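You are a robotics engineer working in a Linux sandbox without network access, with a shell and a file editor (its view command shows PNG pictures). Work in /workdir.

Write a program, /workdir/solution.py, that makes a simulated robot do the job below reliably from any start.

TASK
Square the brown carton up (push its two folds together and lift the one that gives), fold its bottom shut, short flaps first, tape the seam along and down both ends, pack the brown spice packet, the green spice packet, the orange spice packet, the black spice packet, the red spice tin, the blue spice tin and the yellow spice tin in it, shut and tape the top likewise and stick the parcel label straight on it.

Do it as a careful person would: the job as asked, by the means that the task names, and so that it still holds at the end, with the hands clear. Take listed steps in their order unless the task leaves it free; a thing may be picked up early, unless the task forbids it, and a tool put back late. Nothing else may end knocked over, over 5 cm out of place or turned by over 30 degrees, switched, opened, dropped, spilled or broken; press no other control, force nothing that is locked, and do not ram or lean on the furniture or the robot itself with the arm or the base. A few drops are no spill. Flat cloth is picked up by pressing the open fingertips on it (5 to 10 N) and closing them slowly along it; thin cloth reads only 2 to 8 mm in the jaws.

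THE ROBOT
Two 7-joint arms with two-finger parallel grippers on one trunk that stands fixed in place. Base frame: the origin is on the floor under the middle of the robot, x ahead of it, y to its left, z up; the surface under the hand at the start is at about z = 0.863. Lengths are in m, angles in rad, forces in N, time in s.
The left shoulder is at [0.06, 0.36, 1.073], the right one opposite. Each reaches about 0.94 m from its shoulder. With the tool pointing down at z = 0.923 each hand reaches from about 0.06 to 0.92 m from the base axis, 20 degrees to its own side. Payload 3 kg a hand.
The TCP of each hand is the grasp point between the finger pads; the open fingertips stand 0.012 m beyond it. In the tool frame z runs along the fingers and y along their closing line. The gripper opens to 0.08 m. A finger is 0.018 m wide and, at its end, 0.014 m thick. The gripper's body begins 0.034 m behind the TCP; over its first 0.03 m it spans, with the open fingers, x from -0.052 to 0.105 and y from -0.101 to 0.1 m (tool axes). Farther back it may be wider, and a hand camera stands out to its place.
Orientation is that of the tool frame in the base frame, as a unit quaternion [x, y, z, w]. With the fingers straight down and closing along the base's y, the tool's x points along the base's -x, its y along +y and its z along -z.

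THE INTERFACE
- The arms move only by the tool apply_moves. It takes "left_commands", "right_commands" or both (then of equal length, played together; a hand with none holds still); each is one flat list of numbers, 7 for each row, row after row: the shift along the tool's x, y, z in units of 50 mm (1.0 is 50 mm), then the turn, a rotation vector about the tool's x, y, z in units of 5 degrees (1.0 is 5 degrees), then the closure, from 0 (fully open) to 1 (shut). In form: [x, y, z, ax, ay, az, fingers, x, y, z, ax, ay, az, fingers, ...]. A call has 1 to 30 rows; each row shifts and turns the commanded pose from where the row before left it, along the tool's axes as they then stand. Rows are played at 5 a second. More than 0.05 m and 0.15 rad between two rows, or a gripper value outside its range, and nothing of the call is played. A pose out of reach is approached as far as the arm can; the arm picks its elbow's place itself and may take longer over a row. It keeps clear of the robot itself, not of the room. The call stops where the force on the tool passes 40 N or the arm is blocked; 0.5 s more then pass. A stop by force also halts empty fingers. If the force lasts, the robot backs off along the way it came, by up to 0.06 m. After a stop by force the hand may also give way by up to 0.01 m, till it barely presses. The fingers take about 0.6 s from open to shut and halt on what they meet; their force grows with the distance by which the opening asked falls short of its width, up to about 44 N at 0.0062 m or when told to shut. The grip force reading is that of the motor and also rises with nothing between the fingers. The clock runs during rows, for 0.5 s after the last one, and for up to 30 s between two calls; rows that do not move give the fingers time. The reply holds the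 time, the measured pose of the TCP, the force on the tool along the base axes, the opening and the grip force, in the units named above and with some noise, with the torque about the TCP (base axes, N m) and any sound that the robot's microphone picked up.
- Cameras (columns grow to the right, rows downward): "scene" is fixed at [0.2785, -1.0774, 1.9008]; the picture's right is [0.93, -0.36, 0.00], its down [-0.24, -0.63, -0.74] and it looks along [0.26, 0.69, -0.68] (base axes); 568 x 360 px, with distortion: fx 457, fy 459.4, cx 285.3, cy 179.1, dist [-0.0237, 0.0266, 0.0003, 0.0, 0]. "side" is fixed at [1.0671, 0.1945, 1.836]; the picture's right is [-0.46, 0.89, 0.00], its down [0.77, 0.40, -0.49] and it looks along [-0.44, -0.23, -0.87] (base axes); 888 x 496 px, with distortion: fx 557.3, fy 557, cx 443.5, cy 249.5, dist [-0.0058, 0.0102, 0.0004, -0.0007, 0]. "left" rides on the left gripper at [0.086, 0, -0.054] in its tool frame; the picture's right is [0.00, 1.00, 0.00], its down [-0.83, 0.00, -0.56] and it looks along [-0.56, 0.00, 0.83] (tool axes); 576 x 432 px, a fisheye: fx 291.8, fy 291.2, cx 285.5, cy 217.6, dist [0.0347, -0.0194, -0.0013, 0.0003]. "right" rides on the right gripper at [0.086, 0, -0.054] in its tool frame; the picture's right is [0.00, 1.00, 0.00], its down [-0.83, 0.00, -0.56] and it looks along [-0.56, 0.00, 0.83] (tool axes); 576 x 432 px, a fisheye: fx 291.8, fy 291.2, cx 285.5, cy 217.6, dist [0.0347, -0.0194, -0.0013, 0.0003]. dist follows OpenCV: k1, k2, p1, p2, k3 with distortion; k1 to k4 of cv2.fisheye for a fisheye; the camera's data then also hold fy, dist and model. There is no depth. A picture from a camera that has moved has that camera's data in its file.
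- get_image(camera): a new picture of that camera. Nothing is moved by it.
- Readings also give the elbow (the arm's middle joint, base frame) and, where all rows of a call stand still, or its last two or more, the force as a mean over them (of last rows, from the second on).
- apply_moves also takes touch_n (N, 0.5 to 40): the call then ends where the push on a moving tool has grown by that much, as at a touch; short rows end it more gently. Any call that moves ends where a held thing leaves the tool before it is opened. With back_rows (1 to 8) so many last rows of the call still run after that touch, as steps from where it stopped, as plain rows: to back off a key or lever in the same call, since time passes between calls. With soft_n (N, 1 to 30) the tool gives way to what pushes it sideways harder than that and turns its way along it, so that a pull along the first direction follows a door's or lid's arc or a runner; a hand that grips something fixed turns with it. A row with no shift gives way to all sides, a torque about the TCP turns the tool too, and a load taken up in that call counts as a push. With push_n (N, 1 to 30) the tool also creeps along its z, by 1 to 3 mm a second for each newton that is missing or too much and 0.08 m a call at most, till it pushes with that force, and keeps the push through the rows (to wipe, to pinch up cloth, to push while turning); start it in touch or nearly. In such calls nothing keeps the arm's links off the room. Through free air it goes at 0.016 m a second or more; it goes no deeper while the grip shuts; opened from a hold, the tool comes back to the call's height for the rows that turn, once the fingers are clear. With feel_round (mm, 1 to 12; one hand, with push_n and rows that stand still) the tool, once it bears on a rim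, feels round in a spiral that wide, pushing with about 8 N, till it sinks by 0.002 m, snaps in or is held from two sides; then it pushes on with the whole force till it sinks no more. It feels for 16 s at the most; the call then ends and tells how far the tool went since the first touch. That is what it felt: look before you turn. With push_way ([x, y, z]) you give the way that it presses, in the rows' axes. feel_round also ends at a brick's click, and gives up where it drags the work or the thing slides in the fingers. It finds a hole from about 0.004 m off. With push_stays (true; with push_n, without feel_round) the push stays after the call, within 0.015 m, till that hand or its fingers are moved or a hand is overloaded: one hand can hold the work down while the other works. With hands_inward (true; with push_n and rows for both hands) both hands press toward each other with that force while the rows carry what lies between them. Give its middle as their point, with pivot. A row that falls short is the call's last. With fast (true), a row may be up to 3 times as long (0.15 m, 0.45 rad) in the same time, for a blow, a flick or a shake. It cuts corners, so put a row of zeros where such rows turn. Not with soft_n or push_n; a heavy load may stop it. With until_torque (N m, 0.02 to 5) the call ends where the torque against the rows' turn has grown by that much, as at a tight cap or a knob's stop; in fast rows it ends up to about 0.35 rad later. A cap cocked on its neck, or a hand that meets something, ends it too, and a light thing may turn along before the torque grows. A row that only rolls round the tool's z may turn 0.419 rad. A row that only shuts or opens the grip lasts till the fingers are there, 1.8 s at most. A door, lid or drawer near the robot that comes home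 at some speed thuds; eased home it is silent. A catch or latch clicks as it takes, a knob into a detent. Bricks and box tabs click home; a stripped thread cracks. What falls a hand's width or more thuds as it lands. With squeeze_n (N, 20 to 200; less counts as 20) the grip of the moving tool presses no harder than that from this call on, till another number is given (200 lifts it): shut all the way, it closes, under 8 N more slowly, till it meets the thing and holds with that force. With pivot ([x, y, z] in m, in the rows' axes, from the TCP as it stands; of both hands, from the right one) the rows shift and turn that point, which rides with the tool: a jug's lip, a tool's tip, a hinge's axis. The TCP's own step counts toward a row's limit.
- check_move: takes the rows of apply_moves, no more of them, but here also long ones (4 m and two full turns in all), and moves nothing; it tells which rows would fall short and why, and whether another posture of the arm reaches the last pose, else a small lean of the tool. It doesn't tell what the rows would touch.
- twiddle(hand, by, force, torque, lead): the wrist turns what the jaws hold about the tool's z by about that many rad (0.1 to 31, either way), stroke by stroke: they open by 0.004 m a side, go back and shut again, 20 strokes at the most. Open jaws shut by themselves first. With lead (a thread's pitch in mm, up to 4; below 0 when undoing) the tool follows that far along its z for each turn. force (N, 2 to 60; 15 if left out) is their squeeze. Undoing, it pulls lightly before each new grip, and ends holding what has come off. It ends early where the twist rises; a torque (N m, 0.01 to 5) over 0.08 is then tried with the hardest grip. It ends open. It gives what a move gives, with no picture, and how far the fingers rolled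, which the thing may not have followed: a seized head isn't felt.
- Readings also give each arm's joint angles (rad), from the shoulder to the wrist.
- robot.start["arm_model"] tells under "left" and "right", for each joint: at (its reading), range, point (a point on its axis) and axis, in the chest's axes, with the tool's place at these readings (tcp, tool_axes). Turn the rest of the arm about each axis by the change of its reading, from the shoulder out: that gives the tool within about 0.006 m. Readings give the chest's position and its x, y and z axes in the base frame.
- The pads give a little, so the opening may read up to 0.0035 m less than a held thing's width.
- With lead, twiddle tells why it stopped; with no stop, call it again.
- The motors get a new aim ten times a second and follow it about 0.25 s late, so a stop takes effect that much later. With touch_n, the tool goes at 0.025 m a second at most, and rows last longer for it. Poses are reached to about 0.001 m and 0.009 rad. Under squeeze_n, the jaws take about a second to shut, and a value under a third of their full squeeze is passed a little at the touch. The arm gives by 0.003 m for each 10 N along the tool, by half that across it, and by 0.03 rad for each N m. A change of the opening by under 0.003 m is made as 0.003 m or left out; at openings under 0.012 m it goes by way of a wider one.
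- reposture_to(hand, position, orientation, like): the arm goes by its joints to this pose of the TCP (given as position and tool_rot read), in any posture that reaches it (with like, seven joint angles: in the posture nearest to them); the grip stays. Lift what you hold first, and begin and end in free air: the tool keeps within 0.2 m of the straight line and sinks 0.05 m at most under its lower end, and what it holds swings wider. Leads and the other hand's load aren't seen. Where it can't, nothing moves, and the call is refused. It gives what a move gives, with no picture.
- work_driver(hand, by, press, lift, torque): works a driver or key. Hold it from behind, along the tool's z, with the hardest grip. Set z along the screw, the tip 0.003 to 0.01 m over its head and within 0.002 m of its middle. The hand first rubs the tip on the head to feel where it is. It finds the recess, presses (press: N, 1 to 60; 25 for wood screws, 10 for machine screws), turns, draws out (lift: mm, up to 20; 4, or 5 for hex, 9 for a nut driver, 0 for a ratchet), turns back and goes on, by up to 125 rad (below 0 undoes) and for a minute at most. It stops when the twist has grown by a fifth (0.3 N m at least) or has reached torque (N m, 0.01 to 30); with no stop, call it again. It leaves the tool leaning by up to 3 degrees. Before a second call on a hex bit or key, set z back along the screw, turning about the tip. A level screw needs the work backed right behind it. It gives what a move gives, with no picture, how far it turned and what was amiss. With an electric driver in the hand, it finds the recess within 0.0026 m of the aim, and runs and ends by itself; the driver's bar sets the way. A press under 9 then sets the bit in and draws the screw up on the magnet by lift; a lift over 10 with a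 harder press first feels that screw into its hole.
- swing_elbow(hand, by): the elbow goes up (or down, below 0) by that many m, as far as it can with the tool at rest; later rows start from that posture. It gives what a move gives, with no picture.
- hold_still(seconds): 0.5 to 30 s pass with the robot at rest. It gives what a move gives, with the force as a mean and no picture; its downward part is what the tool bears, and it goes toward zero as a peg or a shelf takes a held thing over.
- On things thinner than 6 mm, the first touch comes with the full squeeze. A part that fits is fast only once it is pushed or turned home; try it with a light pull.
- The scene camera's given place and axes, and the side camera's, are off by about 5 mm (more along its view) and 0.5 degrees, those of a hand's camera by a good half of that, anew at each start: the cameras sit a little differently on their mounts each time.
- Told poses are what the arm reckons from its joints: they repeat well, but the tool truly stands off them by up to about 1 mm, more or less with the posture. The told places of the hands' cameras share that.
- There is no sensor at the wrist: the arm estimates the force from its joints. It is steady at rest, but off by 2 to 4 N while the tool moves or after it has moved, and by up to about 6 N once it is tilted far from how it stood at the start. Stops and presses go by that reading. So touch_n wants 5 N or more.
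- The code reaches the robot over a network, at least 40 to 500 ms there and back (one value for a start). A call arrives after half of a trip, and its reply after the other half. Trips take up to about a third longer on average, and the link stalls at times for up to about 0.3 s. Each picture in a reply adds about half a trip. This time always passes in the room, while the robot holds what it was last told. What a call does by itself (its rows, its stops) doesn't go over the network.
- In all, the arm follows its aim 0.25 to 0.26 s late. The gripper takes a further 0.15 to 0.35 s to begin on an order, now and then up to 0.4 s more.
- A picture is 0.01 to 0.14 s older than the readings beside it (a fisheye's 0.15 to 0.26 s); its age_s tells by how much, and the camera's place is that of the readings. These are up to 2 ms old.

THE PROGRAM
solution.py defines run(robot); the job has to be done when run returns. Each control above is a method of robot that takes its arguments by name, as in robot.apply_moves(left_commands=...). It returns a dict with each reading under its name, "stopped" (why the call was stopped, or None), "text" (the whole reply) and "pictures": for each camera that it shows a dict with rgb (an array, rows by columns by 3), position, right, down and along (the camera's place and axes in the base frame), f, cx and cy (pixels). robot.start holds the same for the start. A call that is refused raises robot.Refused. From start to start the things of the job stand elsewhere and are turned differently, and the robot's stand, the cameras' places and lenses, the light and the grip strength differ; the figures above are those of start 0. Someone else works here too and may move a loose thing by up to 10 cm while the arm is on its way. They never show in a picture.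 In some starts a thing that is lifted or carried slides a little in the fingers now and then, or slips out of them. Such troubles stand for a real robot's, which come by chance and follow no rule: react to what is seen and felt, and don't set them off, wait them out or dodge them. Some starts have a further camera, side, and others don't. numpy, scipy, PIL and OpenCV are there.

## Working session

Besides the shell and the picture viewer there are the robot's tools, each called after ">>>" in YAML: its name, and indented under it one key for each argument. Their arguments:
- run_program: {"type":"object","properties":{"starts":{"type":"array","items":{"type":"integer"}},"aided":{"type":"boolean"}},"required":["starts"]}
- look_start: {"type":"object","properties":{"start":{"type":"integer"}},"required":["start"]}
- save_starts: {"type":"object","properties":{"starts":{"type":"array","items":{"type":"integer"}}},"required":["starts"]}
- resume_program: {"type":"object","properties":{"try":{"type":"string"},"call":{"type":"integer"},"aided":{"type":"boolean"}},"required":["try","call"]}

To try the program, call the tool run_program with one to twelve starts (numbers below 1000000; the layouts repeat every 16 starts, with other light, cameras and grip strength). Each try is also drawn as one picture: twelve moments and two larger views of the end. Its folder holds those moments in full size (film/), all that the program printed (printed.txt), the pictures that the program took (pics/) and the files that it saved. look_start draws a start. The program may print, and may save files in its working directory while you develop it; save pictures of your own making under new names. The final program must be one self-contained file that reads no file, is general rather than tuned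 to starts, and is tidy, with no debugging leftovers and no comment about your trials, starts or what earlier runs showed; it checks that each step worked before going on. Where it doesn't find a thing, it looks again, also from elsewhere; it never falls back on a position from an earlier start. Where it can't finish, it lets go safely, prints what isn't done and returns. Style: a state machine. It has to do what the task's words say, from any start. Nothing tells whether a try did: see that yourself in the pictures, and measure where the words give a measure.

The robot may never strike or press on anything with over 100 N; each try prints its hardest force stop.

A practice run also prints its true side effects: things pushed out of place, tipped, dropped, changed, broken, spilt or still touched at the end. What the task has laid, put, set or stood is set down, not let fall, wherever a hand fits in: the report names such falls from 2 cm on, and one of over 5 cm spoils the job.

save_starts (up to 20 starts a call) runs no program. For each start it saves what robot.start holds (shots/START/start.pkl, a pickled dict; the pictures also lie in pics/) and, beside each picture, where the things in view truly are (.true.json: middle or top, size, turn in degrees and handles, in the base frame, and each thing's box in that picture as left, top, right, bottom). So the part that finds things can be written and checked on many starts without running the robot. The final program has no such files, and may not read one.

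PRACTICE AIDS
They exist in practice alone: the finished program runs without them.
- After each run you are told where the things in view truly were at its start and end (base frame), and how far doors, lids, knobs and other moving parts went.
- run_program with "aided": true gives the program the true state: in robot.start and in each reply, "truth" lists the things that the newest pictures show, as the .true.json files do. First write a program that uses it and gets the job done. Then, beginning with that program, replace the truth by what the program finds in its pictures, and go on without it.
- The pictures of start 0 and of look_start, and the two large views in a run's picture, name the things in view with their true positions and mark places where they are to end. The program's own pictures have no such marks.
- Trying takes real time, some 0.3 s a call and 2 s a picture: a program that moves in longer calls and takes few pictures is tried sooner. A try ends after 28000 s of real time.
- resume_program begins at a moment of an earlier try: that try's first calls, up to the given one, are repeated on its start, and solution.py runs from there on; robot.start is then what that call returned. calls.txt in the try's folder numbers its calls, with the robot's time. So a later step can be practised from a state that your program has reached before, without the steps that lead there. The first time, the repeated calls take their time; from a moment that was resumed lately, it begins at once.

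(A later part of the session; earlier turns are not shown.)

>>> run_program:
  starts: [87,88,92,93,94,95,96,97,98,99,100,101]

```text
start 87: the program ran to its end; ended at 1195 s after 522 calls; force stops 0; side effects: none; picture: runs/115_start87/film.png
truly, at the start (base frame, m): brown carton middle [0.656, 0.046, 0.865], turned -88.0 degrees; spice packet middle [0.707, 0.298, 0.882], turned -91.0 degrees; brown carton inside top [0.611, 0.045, 0.951], turned -88.0 degrees; spice packet middle [0.894, 0.273, 0.882], turned 27.0 degrees; spice packet middle [0.767, 0.422, 0.882], turned 178.0 degrees; spice packet middle [0.664, 0.414, 0.882], turned -151.0 degrees; spice tin middle [0.626, 0.216, 0.882], turned 27.0 degrees; spice tin middle [0.478, 0.198, 0.882], turned 113.0 degrees; spice tin middle [0.567, 0.301, 0.882], turned 73.0 degrees; parcel label middle [0.785, -0.483, 0.938], turned -97.0 degrees; brown carton back bottom flap middle [0.568, -0.127, 0.875], turned to 0.0 degrees (shut 90.0, open 0.0); brown carton back wall middle [0.662, -0.123, 0.875], turned to 178.0 degrees (shut 90.0, open 0.0); brown carton front bottom flap middle [0.562, 0.043, 0.865], turned to 0.0 degrees (shut 90.0, open 0.0); brown carton left bottom flap middle [0.564, 0.078, 0.872], turned to 0.0 degrees (shut 90.0, open 0.0); brown carton back top flap middle [0.755, -0.12, 0.875], turned to 0.0 degrees (shut 90.0, open 0.0); brown carton left wall middle [0.654, 0.082, 0.872], turned to 2.0 degrees (shut 90.0, open 0.0)
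truly, at the end (base frame, m): brown carton middle [0.534, -0.066, 0.915], turned 176.0 degrees; spice packet middle [0.631, 0.059, 0.889], turned 103.0 degrees; brown carton inside top [0.541, 0.021, 0.871], turned 176.0 degrees; spice packet middle [0.447, 0.07, 0.889], turned -97.0 degrees; spice packet middle [0.492, 0.066, 0.889], turned -97.0 degrees; spice packet middle [0.558, 0.06, 0.887], turned -95.0 degrees; spice tin middle [0.629, -0.011, 0.89], turned 7.0 degrees; spice tin middle [0.451, -0.002, 0.89], turned 97.0 degrees; spice tin middle [0.54, -0.006, 0.886], turned 29.0 degrees; parcel label middle [0.532, -0.02, 0.968], turned -94.0 degrees; red tape gun middle [0.649, -0.311, 0.892], turned 10.0 degrees; label feeder middle [0.811, -0.486, 0.9], turned -97.0 degrees; brown carton back top flap middle [0.542, 0.065, 0.966], turned to 90.2 degrees (shut 90.0, open 0.0); brown carton right top flap middle [0.461, 0.028, 0.962], turned to 90.0 degrees (shut 90.0, open 0.0); brown carton left top flap middle [0.618, 0.014, 0.962], turned to 90.0 degrees (shut 90.0, open 0.0); brown carton back wall middle [0.545, 0.108, 0.915], turned to 91.0 degrees (shut 90.0, open 0.0)
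truly, parts that move: brown carton back bottom flap turns from 90 (shut) to 0 (open) degrees: 0 at the start, -0.2 to 90.3 on the way, 90 at the end; brown carton back wall turns from 90 (shut) to 0 (open) degrees: 178 at the start, 90.3 to 178 on the way, 91 at the end; brown carton front bottom flap turns from 90 (shut) to 0 (open) degrees: 0 at the start, 0 to 90.3 on the way, 90 at the end; brown carton left bottom flap turns from 90 (shut) to 0 (open) degrees: 0 at the start, -0.9 to 121.5 on the way, 89.7 at the end; brown carton back top flap turns from 90 (shut) to 0 (open) degrees: 0 at the start, 0 to 90.3 on the way, 90.2 at the end; brown carton left wall turns from 90 (shut) to 0 (open) degrees: 2 at the start, 2 to 131.1 on the way, 89 at the end; brown carton left top flap turns from 90 (shut) to 0 (open) degrees: 0 at the start, -1.5 to 115.5 on the way, 90 at the end; brown carton front top flap turns from 90 (shut) to 0 (open) degrees: 0 at the start, 0 to 90.3 on the way, 90.2 at the end
clear: not where it was: blue
tape: the held thing has slipped out
pack: the held thing has slipped out

start 88: the program ran to its end; ended at 1482 s after 626 calls; force stops 0; side effects: none; picture: runs/115_start88/film.png
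truly, at the start (base frame, m): brown carton middle [0.622, -0.019, 0.865], turned -53.0 degrees; spice packet middle [0.685, 0.235, 0.882], turned 6.0 degrees; brown carton inside top [0.586, -0.046, 0.951], turned -53.0 degrees; spice packet middle [0.69, 0.411, 0.882], turned -150.0 degrees; spice packet middle [0.789, 0.151, 0.882], turned -61.0 degrees; spice packet middle [0.727, 0.323, 0.882], turned 95.0 degrees; spice tin middle [0.596, 0.255, 0.882], turned -120.0 degrees; spice tin middle [0.511, 0.193, 0.882], turned -50.0 degrees; spice tin middle [0.554, 0.352, 0.882], turned 173.0 degrees; parcel label middle [0.694, -0.57, 0.938], turned -87.0 degrees; brown carton back wall middle [0.724, -0.155, 0.875], turned to 178.0 degrees (shut 90.0, open 0.0); brown carton back bottom flap middle [0.648, -0.211, 0.875], turned to 0.0 degrees (shut 90.0, open 0.0); brown carton back top flap middle [0.799, -0.099, 0.875], turned to 0.0 degrees (shut 90.0, open 0.0); brown carton front bottom flap middle [0.547, -0.075, 0.865], turned to 0.0 degrees (shut 90.0, open 0.0); brown carton left wall middle [0.601, 0.009, 0.872], turned to 2.0 degrees (shut 90.0, open 0.0); brown carton left bottom flap middle [0.529, -0.045, 0.872], turned to 0.0 degrees (shut 90.0, open 0.0)
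truly, at the end (base frame, m): brown carton middle [0.531, -0.067, 0.915], turned 175.0 degrees; spice packet middle [0.627, 0.057, 0.889], turned -77.0 degrees; brown carton inside top [0.538, 0.019, 0.871], turned 175.0 degrees; spice packet middle [0.448, 0.074, 0.889], turned 74.0 degrees; spice packet middle [0.493, 0.065, 0.889], turned 74.0 degrees; spice packet middle [0.553, 0.057, 0.887], turned -95.0 degrees; spice tin middle [0.627, -0.018, 0.89], turned 141.0 degrees; spice tin middle [0.444, -0.003, 0.89], turned -66.0 degrees; spice tin middle [0.538, -0.011, 0.886], turned 129.0 degrees; parcel label middle [0.53, -0.019, 0.968], turned -95.0 degrees; red tape gun middle [0.663, -0.396, 0.892], turned 5.0 degrees; label feeder middle [0.72, -0.568, 0.9], turned -87.0 degrees; brown carton back top flap middle [0.538, 0.063, 0.966], turned to 90.2 degrees (shut 90.0, open 0.0); brown carton right top flap middle [0.458, 0.028, 0.962], turned to 90.0 degrees (shut 90.0, open 0.0); brown carton left top flap middle [0.614, 0.012, 0.962], turned to 90.0 degrees (shut 90.0, open 0.0); brown carton back wall middle [0.542, 0.106, 0.915], turned to 91.6 degrees (shut 90.0, open 0.0)
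truly, parts that move: brown carton back wall turns from 90 (shut) to 0 (open) degrees: 178 at the start, 90.2 to 178 on the way, 91.6 at the end; brown carton back bottom flap turns from 90 (shut) to 0 (open) degrees: 0 at the start, -0.3 to 90.3 on the way, 90 at the end; brown carton back top flap turns from 90 (shut) to 0 (open) degrees: 0 at the start, 0 to 90.3 on the way, 90.2 at the end; brown carton front bottom flap turns from 90 (shut) to 0 (open) degrees: 0 at the start, 0 to 90.3 on the way, 90 at the end; brown carton left wall turns from 90 (shut) to 0 (open) degrees: 2 at the start, 2 to 132 on the way, 88.4 at the end; brown carton left bottom flap turns from 90 (shut) to 0 (open) degrees: 0 at the start, -0.9 to 120.5 on the way, 89.7 at the end; brown carton left top flap turns from 90 (shut) to 0 (open) degrees: 0 at the start, -1.5 to 116.6 on the way, 90 at the end; brown carton front top flap turns from 90 (shut) to 0 (open) degrees: 0 at the start, 0 to 90.3 on the way, 90.2 at the end
pack: not where it was: brown
pack: the held thing has slipped out
pack: the held thing has slipped out
pack: the held thing has slipped out
pack: the held thing has slipped out
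tape: the held thing has slipped out

start 92: the program ran to its end; ended at 958 s after 429 calls; force stops 0; side effects: none; picture: runs/115_start92/film.png
truly, at the start (base frame, m): brown carton middle [0.602, 0.064, 0.865], turned -100.0 degrees; spice packet middle [0.744, 0.444, 0.882], turned 120.0 degrees; brown carton inside top [0.558, 0.072, 0.951], turned -100.0 degrees; spice packet middle [0.47, 0.273, 0.882], turned -100.0 degrees; spice packet middle [0.468, 0.425, 0.882], turned 10.0 degrees; spice packet middle [0.712, 0.275, 0.882], turned -146.0 degrees; spice tin middle [0.392, 0.135, 0.882], turned -170.0 degrees; spice tin middle [0.362, 0.234, 0.882], turned -122.0 degrees; spice tin middle [0.604, 0.298, 0.882], turned -111.0 degrees; parcel label middle [0.671, -0.505, 0.938], turned -93.0 degrees; brown carton back bottom flap middle [0.479, -0.086, 0.875], turned to 0.0 degrees (shut 90.0, open 0.0); brown carton back wall middle [0.571, -0.103, 0.875], turned to 178.0 degrees (shut 90.0, open 0.0); brown carton back top flap middle [0.663, -0.12, 0.875], turned to 0.0 degrees (shut 90.0, open 0.0); brown carton right top flap middle [0.653, -0.154, 0.868], turned to -0.0 degrees (shut 90.0, open 0.0); brown carton front bottom flap middle [0.51, 0.081, 0.865], turned to 0.0 degrees (shut 90.0, open 0.0); brown carton left bottom flap middle [0.52, 0.115, 0.872], turned to 0.0 degrees (shut 90.0, open 0.0)
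truly, at the end (base frame, m): brown carton middle [0.531, -0.068, 0.915], turned 175.0 degrees; spice packet middle [0.629, 0.057, 0.889], turned -79.0 degrees; brown carton inside top [0.538, 0.019, 0.871], turned 175.0 degrees; spice packet middle [0.448, 0.074, 0.889], turned 75.0 degrees; spice packet middle [0.494, 0.067, 0.889], turned 75.0 degrees; spice packet middle [0.554, 0.058, 0.887], turned -94.0 degrees; spice tin middle [0.626, -0.016, 0.89], turned 173.0 degrees; spice tin middle [0.446, 0.001, 0.89], turned -150.0 degrees; spice tin middle [0.539, -0.008, 0.886], turned -148.0 degrees; parcel label middle [0.53, -0.019, 0.968], turned -95.0 degrees; label feeder middle [0.697, -0.506, 0.9], turned -93.0 degrees; red tape gun middle [0.568, -0.335, 0.892], turned -3.0 degrees; brown carton back top flap middle [0.539, 0.063, 0.966], turned to 90.2 degrees (shut 90.0, open 0.0); brown carton right top flap middle [0.458, 0.026, 0.962], turned to 90.0 degrees (shut 90.0, open 0.0); brown carton back wall middle [0.542, 0.106, 0.915], turned to 91.1 degrees (shut 90.0, open 0.0); brown carton left top flap middle [0.615, 0.012, 0.962], turned to 90.0 degrees (shut 90.0, open 0.0)
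truly, parts that move: brown carton back bottom flap turns from 90 (shut) to 0 (open) degrees: 0 at the start, -0.8 to 90.3 on the way, 90 at the end; brown carton back wall turns from 90 (shut) to 0 (open) degrees: 178 at the start, 90.6 to 178 on the way, 91.1 at the end; brown carton back top flap turns from 90 (shut) to 0 (open) degrees: 0 at the start, 0 to 90.3 on the way, 90.2 at the end; brown carton right top flap turns from 90 (shut) to 0 (open) degrees: -0 at the start, -0 to 118.5 on the way, 90 at the end; brown carton front bottom flap turns from 90 (shut) to 0 (open) degrees: 0 at the start, 0 to 90.3 on the way, 90 at the end; brown carton left bottom flap turns from 90 (shut) to 0 (open) degrees: 0 at the start, -1 to 120.4 on the way, 89.7 at the end; brown carton left wall turns from 90 (shut) to 0 (open) degrees: 2 at the start, 2 to 131.8 on the way, 88.9 at the end; brown carton left top flap turns from 90 (shut) to 0 (open) degrees: 0 at the start, -1.5 to 116.3 on the way, 90 at the end

start 93: the program ran to its end; ended at 1009 s after 461 calls; force stops 0; side effects: none; picture: runs/115_start93/film.png
truly, at the start (base frame, m): brown carton middle [0.66, -0.015, 0.865], turned -94.0 degrees; spice packet middle [0.698, 0.412, 0.882], turned -110.0 degrees; brown carton inside top [0.616, -0.012, 0.951], turned -94.0 degrees; spice packet middle [0.385, 0.196, 0.882], turned -85.0 degrees; spice packet middle [0.552, 0.324, 0.882], turned 158.0 degrees; spice packet middle [0.877, 0.267, 0.882], turned 15.0 degrees; spice tin middle [0.707, 0.309, 0.882], turned -158.0 degrees; spice tin middle [0.514, 0.207, 0.882], turned 66.0 degrees; spice tin middle [0.603, 0.212, 0.882], turned 60.0 degrees; parcel label middle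 [0.691, -0.551, 0.938], turned -88.0 degrees; brown carton back bottom flap middle [0.556, -0.178, 0.875], turned to 0.0 degrees (shut 90.0, open 0.0); brown carton front bottom flap middle [0.567, -0.009, 0.865], turned to 0.0 degrees (shut 90.0, open 0.0); brown carton left bottom flap middle [0.573, 0.026, 0.872], turned to 0.0 degrees (shut 90.0, open 0.0); brown carton back wall middle [0.65, -0.184, 0.875], turned to 178.0 degrees (shut 90.0, open 0.0); brown carton right bottom flap middle [0.558, -0.214, 0.868], turned to -0.0 degrees (shut 90.0, open 0.0); brown carton left wall middle [0.663, 0.021, 0.872], turned to 2.0 degrees (shut 90.0, open 0.0)
truly, at the end (base frame, m): brown carton middle [0.533, -0.066, 0.915], turned 176.0 degrees; spice packet middle [0.627, 0.059, 0.889], turned 110.0 degrees; brown carton inside top [0.54, 0.021, 0.871], turned 176.0 degrees; spice packet middle [0.45, 0.07, 0.889], turned 76.0 degrees; spice packet middle [0.493, 0.062, 0.889], turned -104.0 degrees; spice packet middle [0.557, 0.056, 0.887], turned -94.0 degrees; spice tin middle [0.629, -0.014, 0.89], turned 141.0 degrees; spice tin middle [0.448, -0.005, 0.89], turned 52.0 degrees; spice tin middle [0.537, -0.008, 0.886], turned 54.0 degrees; parcel label middle [0.532, -0.021, 0.968], turned -94.0 degrees; red tape gun middle [0.607, -0.374, 0.892], turned 12.0 degrees; label feeder middle [0.717, -0.55, 0.9], turned -88.0 degrees; brown carton back top flap middle [0.542, 0.065, 0.966], turned to 90.2 degrees (shut 90.0, open 0.0); brown carton right top flap middle [0.461, 0.027, 0.962], turned to 90.0 degrees (shut 90.0, open 0.0); brown carton left top flap middle [0.618, 0.015, 0.962], turned to 90.0 degrees (shut 90.0, open 0.0); brown carton back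 wall middle [0.545, 0.108, 0.915], turned to 90.5 degrees (shut 90.0, open 0.0)
truly, parts that move: brown carton back bottom flap turns from 90 (shut) to 0 (open) degrees: 0 at the start, -1.3 to 90.3 on the way, 90 at the end; brown carton front bottom flap turns from 90 (shut) to 0 (open) degrees: 0 at the start, 0 to 90.3 on the way, 90 at the end; brown carton left bottom flap turns from 90 (shut) to 0 (open) degrees: 0 at the start, -0.9 to 119.6 on the way, 89.7 at the end; brown carton back wall turns from 90 (shut) to 0 (open) degrees: 178 at the start, 90.3 to 178 on the way, 90.5 at the end; brown carton right bottom flap turns from 90 (shut) to 0 (open) degrees: -0 at the start, -1.3 to 118.9 on the way, 89.7 at the end; brown carton left wall turns from 90 (shut) to 0 (open) degrees: 2 at the start, 2 to 132.6 on the way, 89.5 at the end; brown carton right top flap turns from 90 (shut) to 0 (open) degrees: -0 at the start, -0.2 to 121.5 on the way, 90 at the end; brown carton left top flap turns from 90 (shut) to 0 (open) degrees: 0 at the start, -1.5 to 115.7 on the way, 90 at the end

start 94: the program ran to its end; ended at 1263 s after 519 calls; force stops 0; side effects: none; picture: runs/115_start94/film.png
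truly, at the start (base frame, m): brown carton middle [0.636, -0.056, 0.865], turned -80.0 degrees; spice packet middle [0.773, 0.138, 0.882], turned 167.0 degrees; brown carton inside top [0.593, -0.064, 0.951], turned -80.0 degrees; spice packet middle [0.828, 0.215, 0.882], turned 14.0 degrees; spice packet middle [0.415, 0.107, 0.882], turned 137.0 degrees; spice packet middle [0.704, 0.316, 0.882], turned -113.0 degrees; spice tin middle [0.676, 0.222, 0.882], turned -61.0 degrees; spice tin middle [0.581, 0.179, 0.882], turned -94.0 degrees; spice tin middle [0.561, 0.303, 0.882], turned -105.0 degrees; parcel label middle [0.676, -0.613, 0.938], turned -89.0 degrees; brown carton back bottom flap middle [0.574, -0.24, 0.875], turned to 0.0 degrees (shut 90.0, open 0.0); brown carton front bottom flap middle [0.544, -0.072, 0.865], turned to 0.0 degrees (shut 90.0, open 0.0); brown carton left bottom flap middle [0.542, -0.037, 0.872], turned to 0.0 degrees (shut 90.0, open 0.0); brown carton right bottom flap middle [0.584, -0.274, 0.868], turned to -0.0 degrees (shut 90.0, open 0.0); brown carton back wall middle [0.666, -0.223, 0.875], turned to 178.0 degrees (shut 90.0, open 0.0); brown carton left wall middle [0.63, -0.022, 0.872], turned to 2.0 degrees (shut 90.0, open 0.0)
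truly, at the end (base frame, m): brown carton middle [0.531, -0.069, 0.915], turned 176.0 degrees; spice packet middle [0.627, 0.056, 0.889], turned -74.0 degrees; brown carton inside top [0.537, 0.017, 0.871], turned 176.0 degrees; spice packet middle [0.449, 0.07, 0.889], turned 75.0 degrees; spice packet middle [0.494, 0.061, 0.889], turned 75.0 degrees; spice packet middle [0.554, 0.052, 0.887], turned 85.0 degrees; spice tin middle [0.627, -0.015, 0.89], turned -89.0 degrees; spice tin middle [0.447, -0.007, 0.89], turned -141.0 degrees; spice tin middle [0.538, -0.012, 0.886], turned -147.0 degrees; parcel label middle [0.531, -0.021, 0.968], turned -94.0 degrees; red tape gun middle [0.777, -0.46, 0.892], turned -3.0 degrees; brown carton back top flap middle [0.54, 0.061, 0.966], turned to 90.2 degrees (shut 90.0, open 0.0); label feeder middle [0.702, -0.613, 0.9], turned -89.0 degrees; brown carton right top flap middle [0.459, 0.023, 0.962], turned to 90.0 degrees (shut 90.0, open 0.0); brown carton left top flap middle [0.616, 0.012, 0.962], turned to 90.0 degrees (shut 90.0, open 0.0); brown carton back wall middle [0.543, 0.104, 0.915], turned to 90.3 degrees (shut 90.0, open 0.0)
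truly, parts that move: brown carton back bottom flap turns from 90 (shut) to 0 (open) degrees: 0 at the start, -0.2 to 90.3 on the way, 90 at the end; brown carton front bottom flap turns from 90 (shut) to 0 (open) degrees: 0 at the start, 0 to 90.3 on the way, 90 at the end; brown carton left bottom flap turns from 90 (shut) to 0 (open) degrees: 0 at the start, -0.9 to 118.6 on the way, 89.7 at the end; brown carton right bottom flap turns from 90 (shut) to 0 (open) degrees: -0 at the start, -1.1 to 119.9 on the way, 89.7 at the end; brown carton back wall turns from 90 (shut) to 0 (open) degrees: 178 at the start, 48.5 to 178 on the way, 90.3 at the end; brown carton left wall turns from 90 (shut) to 0 (open) degrees: 2 at the start, 2 to 131.5 on the way, 89.7 at the end; brown carton right wall turns from 90 (shut) to 0 (open) degrees: 2 at the start, 2 to 131.5 on the way, 89.7 at the end; brown carton back top flap turns from 90 (shut) to 0 (open) degrees: 0 at the start, 0 to 90.3 on the way, 90.2 at the end
pack: the held thing has slipped out
pack: the held thing has slipped out

start 95: the program ran to its end; ended at 428 s after 176 calls; force stops 0; side effects: none; picture: runs/115_start95/film.png
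truly, at the start (base frame, m): spice packet middle [0.812, 0.264, 0.882], turned -168.0 degrees; brown carton inside top [0.676, 0.085, 0.951], turned -112.0 degrees; spice packet middle [0.691, 0.396, 0.882], turned -150.0 degrees; spice packet middle [0.856, 0.394, 0.882], turned 54.0 degrees; spice packet middle [0.924, 0.271, 0.882], turned 106.0 degrees; spice tin middle [0.586, 0.283, 0.882], turned -41.0 degrees; spice tin middle [0.529, 0.142, 0.882], turned 144.0 degrees; spice tin middle [0.525, 0.41, 0.882], turned 77.0 degrees; parcel label middle [0.717, -0.557, 0.938], turned -87.0 degrees; brown carton right bottom flap middle [0.556, -0.088, 0.868], turned to -0.0 degrees (shut 90.0, open 0.0); brown carton back bottom flap middle [0.566, -0.054, 0.875], turned to 0.0 degrees (shut 90.0, open 0.0); brown carton right wall middle [0.639, -0.122, 0.868], turned to 2.0 degrees (shut 90.0, open 0.0); brown carton back wall middle [0.652, -0.09, 0.875], turned to 178.0 degrees (shut 90.0, open 0.0); brown carton right top flap middle [0.722, -0.156, 0.868], turned to -0.0 degrees (shut 90.0, open 0.0); brown carton back top flap middle [0.739, -0.125, 0.875], turned to 0.0 degrees (shut 90.0, open 0.0); red tape gun middle [0.646, -0.37, 0.892], turned 5.0 degrees
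truly, at the end (base frame, m): brown carton middle [0.717, 0.068, 0.865], turned -112.0 degrees; spice packet middle [0.812, 0.264, 0.882], turned -168.0 degrees; brown carton inside top [0.676, 0.085, 0.951], turned -112.0 degrees; spice packet middle [0.691, 0.396, 0.882], turned -150.0 degrees; spice packet middle [0.856, 0.394, 0.882], turned 54.0 degrees; spice packet middle [0.924, 0.271, 0.882], turned 106.0 degrees; spice tin middle [0.586, 0.283, 0.882], turned -41.0 degrees; spice tin middle [0.529, 0.142, 0.882], turned 144.0 degrees; spice tin middle [0.525, 0.41, 0.882], turned 77.0 degrees; parcel label middle [0.717, -0.557, 0.938], turned -87.0 degrees; brown carton left top flap middle [0.813, 0.066, 0.872], turned to 0.0 degrees (shut 90.0, open 0.0); brown carton left wall middle [0.73, 0.1, 0.872], turned to 2.0 degrees (shut 90.0, open 0.0); brown carton front top flap middle [0.804, 0.032, 0.865], turned to 0.0 degrees (shut 90.0, open 0.0); brown carton left bottom flap middle [0.647, 0.134, 0.872], turned to 0.0 degrees (shut 90.0, open 0.0); brown carton front bottom flap middle [0.63, 0.103, 0.865], turned to 0.0 degrees (shut 90.0, open 0.0); carton leaflet middle [1.085, -0.042, 0.996], turned -82.0 degrees
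truly, parts that move: brown carton right bottom flap turns from 90 (shut) to 0 (open) degrees: -0 at the start, -0 to -0 on the way, -0 at the end; brown carton back bottom flap turns from 90 (shut) to 0 (open) degrees: 0 at the start, 0 to 0 on the way, 0 at the end; brown carton right wall turns from 90 (shut) to 0 (open) degrees: 2 at the start, 2 to 2 on the way, 2 at the end; brown carton back wall turns from 90 (shut) to 0 (open) degrees: 178 at the start, 178 to 178 on the way, 178 at the end; brown carton right top flap turns from 90 (shut) to 0 (open) degrees: -0 at the start, -0 to -0 on the way, -0 at the end; brown carton back top flap turns from 90 (shut) to 0 (open) degrees: 0 at the start, 0 to 0 on the way, 0 at the end; brown carton left bottom flap turns from 90 (shut) to 0 (open) degrees: 0 at the start, 0 to 0 on the way, 0 at the end; brown carton front bottom flap turns from 90 (shut) to 0 (open) degrees: 0 at the start, 0 to 0 on the way, 0 at the end
clear: not where it was: black
clear: not where it was: black
clear: not where it was: black
clear: not where it was: black
clear: not where it was: black
clear: not where it was: black
clear: not where it was: black
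clear: not where it was: black
clear: not where it was: black
clear: not where it was: black
clear: not where it was: black
clear: not where it was: black
Not done: square the carton up; fold the bottom shut; tape the bottom; pack the brown item; pack the green item; pack the orange item; pack the black item; pack the red item; pack the blue item; pack the yellow item; fold the top shut; tape the top; stick the label on straight; see that the tape gun is in its place.

start 96: the program ran to its end; ended at 1291 s after 542 calls; force stops 0; side effects: none; picture: runs/115_start96/film.png
truly, at the start (base frame, m): brown carton middle [0.641, -0.033, 0.865], turned -95.0 degrees; spice packet middle [0.612, 0.194, 0.882], turned -136.0 degrees; brown carton inside top [0.596, -0.029, 0.951], turned -95.0 degrees; spice packet middle [0.784, 0.318, 0.882], turned 28.0 degrees; spice packet middle [0.709, 0.173, 0.882], turned -159.0 degrees; spice packet middle [0.617, 0.358, 0.882], turned 15.0 degrees; spice tin middle [0.496, 0.38, 0.882], turned 55.0 degrees; spice tin middle [0.414, 0.138, 0.882], turned 64.0 degrees; spice tin middle [0.442, 0.253, 0.882], turned -59.0 degrees; parcel label middle [0.662, -0.548, 0.938], turned -79.0 degrees; brown carton back bottom flap middle [0.532, -0.194, 0.875], turned to 0.0 degrees (shut 90.0, open 0.0); brown carton front bottom flap middle [0.547, -0.025, 0.865], turned to 0.0 degrees (shut 90.0, open 0.0); brown carton back wall middle [0.626, -0.202, 0.875], turned to 178.0 degrees (shut 90.0, open 0.0); brown carton left bottom flap middle [0.554, 0.01, 0.872], turned to 0.0 degrees (shut 90.0, open 0.0); brown carton right bottom flap middle [0.533, -0.229, 0.868], turned to -0.0 degrees (shut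 90.0, open 0.0); brown carton left wall middle [0.644, 0.002, 0.872], turned to 2.0 degrees (shut 90.0, open 0.0)
truly, at the end (base frame, m): brown carton middle [0.527, -0.071, 0.915], turned 174.0 degrees; spice packet middle [0.631, 0.05, 0.889], turned -85.0 degrees; brown carton inside top [0.537, 0.016, 0.871], turned 174.0 degrees; spice packet middle [0.442, 0.064, 0.889], turned 84.0 degrees; spice packet middle [0.488, 0.062, 0.889], turned 85.0 degrees; spice packet middle [0.554, 0.053, 0.887], turned 84.0 degrees; spice tin middle [0.625, -0.017, 0.89], turned 6.0 degrees; spice tin middle [0.444, -0.001, 0.89], turned 50.0 degrees; spice tin middle [0.535, -0.01, 0.886], turned -93.0 degrees; parcel label middle [0.527, -0.022, 0.968], turned -96.0 degrees; red tape gun middle [0.734, -0.396, 0.892], turned 5.0 degrees; label feeder middle [0.687, -0.543, 0.9], turned -79.0 degrees; brown carton back top flap middle [0.539, 0.059, 0.966], turned to 90.2 degrees (shut 90.0, open 0.0); brown carton right top flap middle [0.457, 0.025, 0.962], turned to 90.0 degrees (shut 90.0, open 0.0); brown carton back wall middle [0.543, 0.102, 0.915], turned to 91.0 degrees (shut 90.0, open 0.0); brown carton left top flap middle [0.613, 0.007, 0.962], turned to 90.0 degrees (shut 90.0, open 0.0)
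truly, parts that move: brown carton back bottom flap turns from 90 (shut) to 0 (open) degrees: 0 at the start, -1 to 90.3 on the way, 90 at the end; brown carton front bottom flap turns from 90 (shut) to 0 (open) degrees: 0 at the start, 0 to 90.3 on the way, 90 at the end; brown carton back wall turns from 90 (shut) to 0 (open) degrees: 178 at the start, 91 to 178 on the way, 91 at the end; brown carton left bottom flap turns from 90 (shut) to 0 (open) degrees: 0 at the start, -0.9 to 117.3 on the way, 89.7 at the end; brown carton right bottom flap turns from 90 (shut) to 0 (open) degrees: -0 at the start, -2.2 to 121.3 on the way, 89.7 at the end; brown carton left wall turns from 90 (shut) to 0 (open) degrees: 2 at the start, 2 to 131.2 on the way, 89 at the end; brown carton right wall turns from 90 (shut) to 0 (open) degrees: 2 at the start, 2 to 131.2 on the way, 89 at the end; brown carton right top flap turns from 90 (shut) to 0 (open) degrees: -0 at the start, -0.5 to 117.3 on the way, 90 at the end
pack: the held thing has slipped out
pack: the held thing has slipped out
tape: the tape has gaps

start 97: the program ran to its end; ended at 1188 s after 506 calls; force stops 0; side effects: none; picture: runs/115_start97/film.png
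truly, at the start (base frame, m): brown carton middle [0.629, -0.116, 0.865], turned -58.0 degrees; spice packet middle [0.874, 0.287, 0.882], turned -166.0 degrees; brown carton inside top [0.591, -0.14, 0.951], turned -58.0 degrees; spice packet middle [0.425, 0.051, 0.882], turned 24.0 degrees; spice packet middle [0.657, 0.184, 0.882], turned -171.0 degrees; spice packet middle [0.781, 0.154, 0.882], turned -98.0 degrees; spice tin middle [0.608, 0.086, 0.882], turned -100.0 degrees; spice tin middle [0.618, 0.306, 0.882], turned 50.0 degrees; spice tin middle [0.467, 0.267, 0.882], turned -22.0 degrees; parcel label middle [0.767, -0.65, 0.938], turned -81.0 degrees; brown carton left bottom flap middle [0.534, -0.134, 0.872], turned to 0.0 degrees (shut 90.0, open 0.0); brown carton front bottom flap middle [0.549, -0.166, 0.865], turned to 0.0 degrees (shut 90.0, open 0.0); brown carton left wall middle [0.61, -0.087, 0.872], turned to 2.0 degrees (shut 90.0, open 0.0); brown carton back bottom flap middle [0.639, -0.31, 0.875], turned to 0.0 degrees (shut 90.0, open 0.0); brown carton back wall middle [0.719, -0.261, 0.875], turned to 178.0 degrees (shut 90.0, open 0.0); brown carton left top flap middle [0.686, -0.039, 0.872], turned to 0.0 degrees (shut 90.0, open 0.0)
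truly, at the end (base frame, m): brown carton middle [0.534, -0.069, 0.915], turned 176.0 degrees; spice packet middle [0.633, 0.052, 0.889], turned 92.0 degrees; brown carton inside top [0.54, 0.018, 0.871], turned 176.0 degrees; spice packet middle [0.447, 0.061, 0.889], turned -96.0 degrees; spice packet middle [0.492, 0.059, 0.889], turned 86.0 degrees; spice packet middle [0.555, 0.055, 0.887], turned 87.0 degrees; spice tin middle [0.629, -0.014, 0.89], turned -129.0 degrees; spice tin middle [0.448, -0.003, 0.89], turned 8.0 degrees; spice tin middle [0.539, -0.008, 0.886], turned -57.0 degrees; parcel label middle [0.534, -0.022, 0.968], turned -93.0 degrees; red tape gun middle [0.562, -0.502, 0.892], turned 2.0 degrees; brown carton back top flap middle [0.54, 0.062, 0.966], turned to 90.2 degrees (shut 90.0, open 0.0); brown carton right top flap middle [0.46, 0.023, 0.962], turned to 90.0 degrees (shut 90.0, open 0.0); brown carton left top flap middle [0.617, 0.013, 0.962], turned to 90.0 degrees (shut 90.0, open 0.0); brown carton back wall middle [0.542, 0.105, 0.915], turned to 90.9 degrees (shut 90.0, open 0.0); brown carton front top flap middle [0.537, -0.026, 0.966], turned to 90.2 degrees (shut 90.0, open 0.0)
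truly, parts that move: brown carton left bottom flap turns from 90 (shut) to 0 (open) degrees: 0 at the start, -0.7 to 117.2 on the way, 89.7 at the end; brown carton front bottom flap turns from 90 (shut) to 0 (open) degrees: 0 at the start, 0 to 90.3 on the way, 90 at the end; brown carton left wall turns from 90 (shut) to 0 (open) degrees: 2 at the start, 2 to 131.7 on the way, 89.1 at the end; brown carton back bottom flap turns from 90 (shut) to 0 (open) degrees: 0 at the start, -0.3 to 90.3 on the way, 90 at the end; brown carton back wall turns from 90 (shut) to 0 (open) degrees: 178 at the start, 48.3 to 178 on the way, 90.9 at the end; brown carton left top flap turns from 90 (shut) to 0 (open) degrees: 0 at the start, -1.5 to 120.4 on the way, 90 at the end; brown carton right top flap turns from 90 (shut) to 0 (open) degrees: -0 at the start, -0 to 120.2 on the way, 90 at the end; brown carton back top flap turns from 90 (shut) to 0 (open) degrees: 0 at the start, 0 to 90.3 on the way, 90.2 at the end
pack: not where it was: brown

start 98: the program ran to its end; ended at 1154 s after 440 calls; force stops 0; side effects: none; picture: runs/115_start98/film.png
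truly, at the start (base frame, m): brown carton middle [0.689, -0.019, 0.865], turned -90.0 degrees; spice packet middle [0.726, 0.163, 0.882], turned -81.0 degrees; brown carton inside top [0.644, -0.019, 0.951], turned -90.0 degrees; spice packet middle [0.905, 0.153, 0.882], turned -33.0 degrees; spice packet middle [0.818, 0.232, 0.882], turned -5.0 degrees; spice packet middle [0.631, 0.359, 0.882], turned -154.0 degrees; spice tin middle [0.589, 0.224, 0.882], turned 125.0 degrees; spice tin middle [0.443, 0.213, 0.882], turned -155.0 degrees; spice tin middle [0.667, 0.278, 0.882], turned -15.0 degrees; parcel label middle [0.746, -0.591, 0.938], turned -89.0 degrees; brown carton back bottom flap middle [0.596, -0.19, 0.875], turned to 0.0 degrees (shut 90.0, open 0.0); brown carton right bottom flap middle [0.601, -0.225, 0.868], turned to -0.0 degrees (shut 90.0, open 0.0); brown carton back wall middle [0.69, -0.189, 0.875], turned to 178.0 degrees (shut 90.0, open 0.0); brown carton front bottom flap middle [0.595, -0.02, 0.865], turned to 0.0 degrees (shut 90.0, open 0.0); brown carton left bottom flap middle [0.598, 0.015, 0.872], turned to 0.0 degrees (shut 90.0, open 0.0); brown carton left wall middle [0.688, 0.016, 0.872], turned to 2.0 degrees (shut 90.0, open 0.0)
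truly, at the end (base frame, m): brown carton middle [0.53, -0.069, 0.915], turned 176.0 degrees; spice packet middle [0.629, 0.055, 0.889], turned 100.0 degrees; brown carton inside top [0.537, 0.018, 0.871], turned 176.0 degrees; spice packet middle [0.447, 0.071, 0.889], turned 75.0 degrees; spice packet middle [0.493, 0.063, 0.889], turned 74.0 degrees; spice packet middle [0.553, 0.057, 0.887], turned -95.0 degrees; spice tin middle [0.624, -0.015, 0.89], turned 97.0 degrees; spice tin middle [0.444, -0.006, 0.89], turned -173.0 degrees; spice tin middle [0.536, -0.01, 0.886], turned -61.0 degrees; parcel label middle [0.53, -0.02, 0.968], turned -94.0 degrees; red tape gun middle [0.654, -0.413, 0.892], turned 9.0 degrees; brown carton back top flap middle [0.538, 0.061, 0.966], turned to 90.2 degrees (shut 90.0, open 0.0); label feeder middle [0.772, -0.591, 0.9], turned -89.0 degrees; brown carton right top flap middle [0.457, 0.024, 0.962], turned to 90.0 degrees (shut 90.0, open 0.0); brown carton left top flap middle [0.614, 0.011, 0.962], turned to 90.0 degrees (shut 90.0, open 0.0); brown carton back wall middle [0.542, 0.104, 0.915], turned to 90.6 degrees (shut 90.0, open 0.0)
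truly, parts that move: brown carton back bottom flap turns from 90 (shut) to 0 (open) degrees: 0 at the start, -0.2 to 90.3 on the way, 90 at the end; brown carton right bottom flap turns from 90 (shut) to 0 (open) degrees: -0 at the start, -1.6 to 117.9 on the way, 89.7 at the end; brown carton back wall turns from 90 (shut) to 0 (open) degrees: 178 at the start, 90.5 to 178 on the way, 90.6 at the end; brown carton front bottom flap turns from 90 (shut) to 0 (open) degrees: 0 at the start, 0 to 90.3 on the way, 90 at the end; brown carton left bottom flap turns from 90 (shut) to 0 (open) degrees: 0 at the start, -0.2 to 118.5 on the way, 89.7 at the end; brown carton left wall turns from 90 (shut) to 0 (open) degrees: 2 at the start, 2 to 132.1 on the way, 89.4 at the end; brown carton left top flap turns from 90 (shut) to 0 (open) degrees: 0 at the start, -1.5 to 119.4 on the way, 90 at the end; brown carton front top flap turns from 90 (shut) to 0 (open) degrees: 0 at the start, 0 to 90.3 on the way, 90.2 at the end

start 99: the program ran to its end; ended at 1281 s after 506 calls; force stops 0; side effects: none; picture: runs/115_start99/film.png
truly, at the start (base frame, m): brown carton middle [0.559, -0.065, 0.865], turned -160.0 degrees; spice packet middle [0.725, 0.085, 0.882], turned -144.0 degrees; brown carton inside top [0.544, -0.023, 0.951], turned -160.0 degrees; spice packet middle [0.529, 0.157, 0.882], turned -87.0 degrees; spice packet middle [0.482, 0.28, 0.882], turned 118.0 degrees; spice packet middle [0.761, 0.348, 0.882], turned 143.0 degrees; spice tin middle [0.496, 0.448, 0.882], turned -153.0 degrees; spice tin middle [0.625, 0.27, 0.882], turned -81.0 degrees; spice tin middle [0.645, 0.346, 0.882], turned 117.0 degrees; parcel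 label middle [0.698, -0.513, 0.938], turned -82.0 degrees; brown carton front top flap middle [0.592, -0.153, 0.865], turned to 0.0 degrees (shut 90.0, open 0.0); brown carton left top flap middle [0.623, -0.137, 0.872], turned to 0.0 degrees (shut 90.0, open 0.0); brown carton back top flap middle [0.432, -0.211, 0.875], turned to 0.0 degrees (shut 90.0, open 0.0); brown carton left wall middle [0.592, -0.053, 0.872], turned to 2.0 degrees (shut 90.0, open 0.0); brown carton back wall middle [0.4, -0.123, 0.875], turned to 178.0 degrees (shut 90.0, open 0.0); brown carton right top flap middle [0.398, -0.219, 0.868], turned to -0.0 degrees (shut 90.0, open 0.0)
truly, at the end (base frame, m): brown carton middle [0.534, -0.07, 0.915], turned 175.0 degrees; brown carton inside top [0.54, 0.017, 0.871], turned 175.0 degrees; spice packet middle [0.452, 0.07, 0.889], turned 74.0 degrees; spice packet middle [0.497, 0.064, 0.889], turned -106.0 degrees; spice tin middle [0.629, -0.019, 0.89], turned 150.0 degrees; spice tin middle [0.45, -0.006, 0.89], turned -150.0 degrees; spice tin middle [0.54, -0.011, 0.886], turned 72.0 degrees; parcel label middle [0.529, -0.021, 0.968], turned -93.0 degrees; red tape gun middle [0.609, -0.336, 0.892], turned 12.0 degrees; label feeder middle [0.724, -0.51, 0.9], turned -82.0 degrees; brown carton back top flap middle [0.542, 0.061, 0.966], turned to 90.2 degrees (shut 90.0, open 0.0); brown carton right top flap middle [0.461, 0.024, 0.962], turned to 90.0 degrees (shut 90.0, open 0.0); brown carton back wall middle [0.545, 0.104, 0.915], turned to 90.8 degrees (shut 90.0, open 0.0); brown carton left top flap middle [0.618, 0.01, 0.962], turned to 90.0 degrees (shut 90.0, open 0.0); brown carton front top flap middle [0.537, -0.027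, 0.966], turned to 90.2 degrees (shut 90.0, open 0.0)
truly, parts that move: brown carton front top flap turns from 90 (shut) to 0 (open) degrees: 0 at the start, 0 to 90.3 on the way, 90.2 at the end; brown carton left top flap turns from 90 (shut) to 0 (open) degrees: 0 at the start, -1.5 to 116.4 on the way, 90 at the end; brown carton back top flap turns from 90 (shut) to 0 (open) degrees: 0 at the start, 0 to 90.3 on the way, 90.2 at the end; brown carton left wall turns from 90 (shut) to 0 (open) degrees: 2 at the start, 2 to 131.6 on the way, 89.2 at the end; brown carton back wall turns from 90 (shut) to 0 (open) degrees: 178 at the start, 90.3 to 178 on the way, 90.8 at the end; brown carton right top flap turns from 90 (shut) to 0 (open) degrees: -0 at the start, -0.3 to 120.4 on the way, 90 at the end; brown carton right wall turns from 90 (shut) to 0 (open) degrees: 2 at the start, 2 to 131.6 on the way, 89.2 at the end; brown carton left bottom flap turns from 90 (shut) to 0 (open) degrees: 0 at the start, -0.7 to 118.7 on the way, 89.7 at the end
clear: not where it was: green
pack: the held thing has slipped out

start 100: the program ran to its end; ended at 1179 s after 459 calls; force stops 0; side effects: none; picture: runs/115_start100/film.png
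truly, at the start (base frame, m): brown carton middle [0.627, -0.018, 0.865], turned -91.0 degrees; spice packet middle [0.581, 0.194, 0.882], turned -63.0 degrees; brown carton inside top [0.582, -0.017, 0.951], turned -91.0 degrees; spice packet middle [0.528, 0.305, 0.882], turned 166.0 degrees; spice packet middle [0.74, 0.237, 0.882], turned -49.0 degrees; spice packet middle [0.834, 0.336, 0.882], turned 168.0 degrees; spice tin middle [0.498, 0.204, 0.882], turned 84.0 degrees; spice tin middle [0.397, 0.052, 0.882], turned -33.0 degrees; spice tin middle [0.434, 0.32, 0.882], turned -63.0 degrees; parcel label middle [0.683, -0.546, 0.938], turned -93.0 degrees; brown carton back bottom flap middle [0.53, -0.186, 0.875], turned to 0.0 degrees (shut 90.0, open 0.0); brown carton back wall middle [0.624, -0.187, 0.875], turned to 178.0 degrees (shut 90.0, open 0.0); brown carton front bottom flap middle [0.533, -0.016, 0.865], turned to 0.0 degrees (shut 90.0, open 0.0); brown carton left bottom flap middle [0.538, 0.019, 0.872], turned to 0.0 degrees (shut 90.0, open 0.0); brown carton left wall middle [0.628, 0.018, 0.872], turned to 2.0 degrees (shut 90.0, open 0.0); brown carton back top flap middle [0.718, -0.189, 0.875], turned to 0.0 degrees (shut 90.0, open 0.0)
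truly, at the end (base frame, m): brown carton middle [0.533, -0.069, 0.915], turned 176.0 degrees; spice packet middle [0.631, 0.057, 0.889], turned 101.0 degrees; brown carton inside top [0.539, 0.017, 0.871], turned 176.0 degrees; spice packet middle [0.449, 0.064, 0.889], turned -99.0 degrees; spice packet middle [0.493, 0.061, 0.889], turned 82.0 degrees; spice packet middle [0.557, 0.056, 0.887], turned -94.0 degrees; spice tin middle [0.628, -0.016, 0.89], turned 53.0 degrees; spice tin middle [0.448, -0.006, 0.89], turned -50.0 degrees; spice tin middle [0.539, -0.008, 0.886], turned -104.0 degrees; parcel label middle [0.532, -0.023, 0.968], turned -94.0 degrees; red tape gun middle [0.533, -0.386, 0.892], turned 13.0 degrees; label feeder middle [0.709, -0.547, 0.9], turned -93.0 degrees; brown carton back top flap middle [0.542, 0.061, 0.966], turned to 90.2 degrees (shut 90.0, open 0.0); brown carton right top flap middle [0.461, 0.023, 0.962], turned to 90.0 degrees (shut 90.0, open 0.0); brown carton left top flap middle [0.617, 0.012, 0.962], turned to 90.0 degrees (shut 90.0, open 0.0); brown carton back wall middle [0.545, 0.104, 0.915], turned to 90.3 degrees (shut 90.0, open 0.0)
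truly, parts that move: brown carton back bottom flap turns from 90 (shut) to 0 (open) degrees: 0 at the start, 0 to 90.3 on the way, 90 at the end; brown carton back wall turns from 90 (shut) to 0 (open) degrees: 178 at the start, 90.1 to 178 on the way, 90.3 at the end; brown carton front bottom flap turns from 90 (shut) to 0 (open) degrees: 0 at the start, 0 to 90.3 on the way, 90 at the end; brown carton left bottom flap turns from 90 (shut) to 0 (open) degrees: 0 at the start, -0.9 to 115.7 on the way, 89.7 at the end; brown carton left wall turns from 90 (shut) to 0 (open) degrees: 2 at the start, 2 to 132.3 on the way, 89.7 at the end; brown carton back top flap turns from 90 (shut) to 0 (open) degrees: 0 at the start, 0 to 90.3 on the way, 90.2 at the end; brown carton left top flap turns from 90 (shut) to 0 (open) degrees: 0 at the start, -1.5 to 119.8 on the way, 90 at the end; brown carton right wall turns from 90 (shut) to 0 (open) degrees: 2 at the start, 2 to 132.2 on the way, 89.7 at the end

start 101: the program ran to its end; ended at 1013 s after 458 calls; force stops 0; side effects: none; picture: runs/115_start101/film.png
truly, at the start (base frame, m): brown carton middle [0.532, -0.01, 0.865], turned 174.0 degrees; spice packet middle [0.539, 0.234, 0.882], turned -160.0 degrees; brown carton inside top [0.536, 0.034, 0.951], turned 174.0 degrees; spice packet middle [0.582, 0.367, 0.882], turned -21.0 degrees; spice packet middle [0.8, 0.203, 0.882], turned -88.0 degrees; spice packet middle [0.773, 0.385, 0.882], turned 91.0 degrees; spice tin middle [0.456, 0.321, 0.882], turned -41.0 degrees; spice tin middle [0.442, 0.208, 0.882], turned -125.0 degrees; spice tin middle [0.651, 0.256, 0.882], turned 77.0 degrees; parcel label middle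 [0.687, -0.543, 0.938], turned -96.0 degrees; brown carton left top flap middle [0.558, -0.103, 0.872], turned to 0.0 degrees (shut 90.0, open 0.0); brown carton front top flap middle [0.522, -0.104, 0.865], turned to 0.0 degrees (shut 90.0, open 0.0); brown carton left wall middle [0.567, -0.014, 0.872], turned to 2.0 degrees (shut 90.0, open 0.0); brown carton back bottom flap middle [0.372, 0.1, 0.875], turned to 0.0 degrees (shut 90.0, open 0.0); brown carton back top flap middle [0.353, -0.086, 0.875], turned to 0.0 degrees (shut 90.0, open 0.0); brown carton right bottom flap middle [0.337, 0.1, 0.868], turned to -0.0 degrees (shut 90.0, open 0.0)
truly, at the end (base frame, m): brown carton middle [0.535, -0.07, 0.915], turned 175.0 degrees; spice packet middle [0.635, 0.053, 0.889], turned -82.0 degrees; brown carton inside top [0.542, 0.017, 0.871], turned 175.0 degrees; spice packet middle [0.452, 0.068, 0.889], turned 78.0 degrees; spice packet middle [0.496, 0.062, 0.889], turned 79.0 degrees; spice packet middle [0.559, 0.054, 0.887], turned -96.0 degrees; spice tin middle [0.63, -0.02, 0.89], turned -84.0 degrees; spice tin middle [0.45, -0.006, 0.89], turned -151.0 degrees; spice tin middle [0.54, -0.011, 0.886], turned 31.0 degrees; parcel label middle [0.534, -0.023, 0.968], turned -94.0 degrees; red tape gun middle [0.573, -0.421, 0.892], turned 1.0 degrees; label feeder middle [0.713, -0.546, 0.9], turned -96.0 degrees; brown carton back top flap middle [0.545, 0.06, 0.966], turned to 90.2 degrees (shut 90.0, open 0.0); brown carton right top flap middle [0.463, 0.023, 0.962], turned to 90.0 degrees (shut 90.0, open 0.0); brown carton back wall middle [0.548, 0.104, 0.915], turned to 90.2 degrees (shut 90.0, open 0.0); brown carton left top flap middle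 [0.62, 0.011, 0.962], turned to 90.0 degrees (shut 90.0, open 0.0)
truly, parts that move: brown carton left top flap turns from 90 (shut) to 0 (open) degrees: 0 at the start, -1.5 to 115.8 on the way, 90 at the end; brown carton front top flap turns from 90 (shut) to 0 (open) degrees: 0 at the start, 0 to 90.3 on the way, 90.2 at the end; brown carton left wall turns from 90 (shut) to 0 (open) degrees: 2 at the start, 2 to 130.8 on the way, 89.8 at the end; brown carton back bottom flap turns from 90 (shut) to 0 (open) degrees: 0 at the start, -0.7 to 90.3 on the way, 90 at the end; brown carton back top flap turns from 90 (shut) to 0 (open) degrees: 0 at the start, 0 to 90.3 on the way, 90.2 at the end; brown carton right bottom flap turns from 90 (shut) to 0 (open) degrees: -0 at the start, -2.1 to 120 on the way, 89.8 at the end; brown carton front bottom flap turns from 90 (shut) to 0 (open) degrees: 0 at the start, 0 to 90.3 on the way, 90 at the end; brown carton left bottom flap turns from 90 (shut) to 0 (open) degrees: 0 at the start, -0.6 to 119.1 on the way, 89.7 at the end
pack: not where it was: green
```

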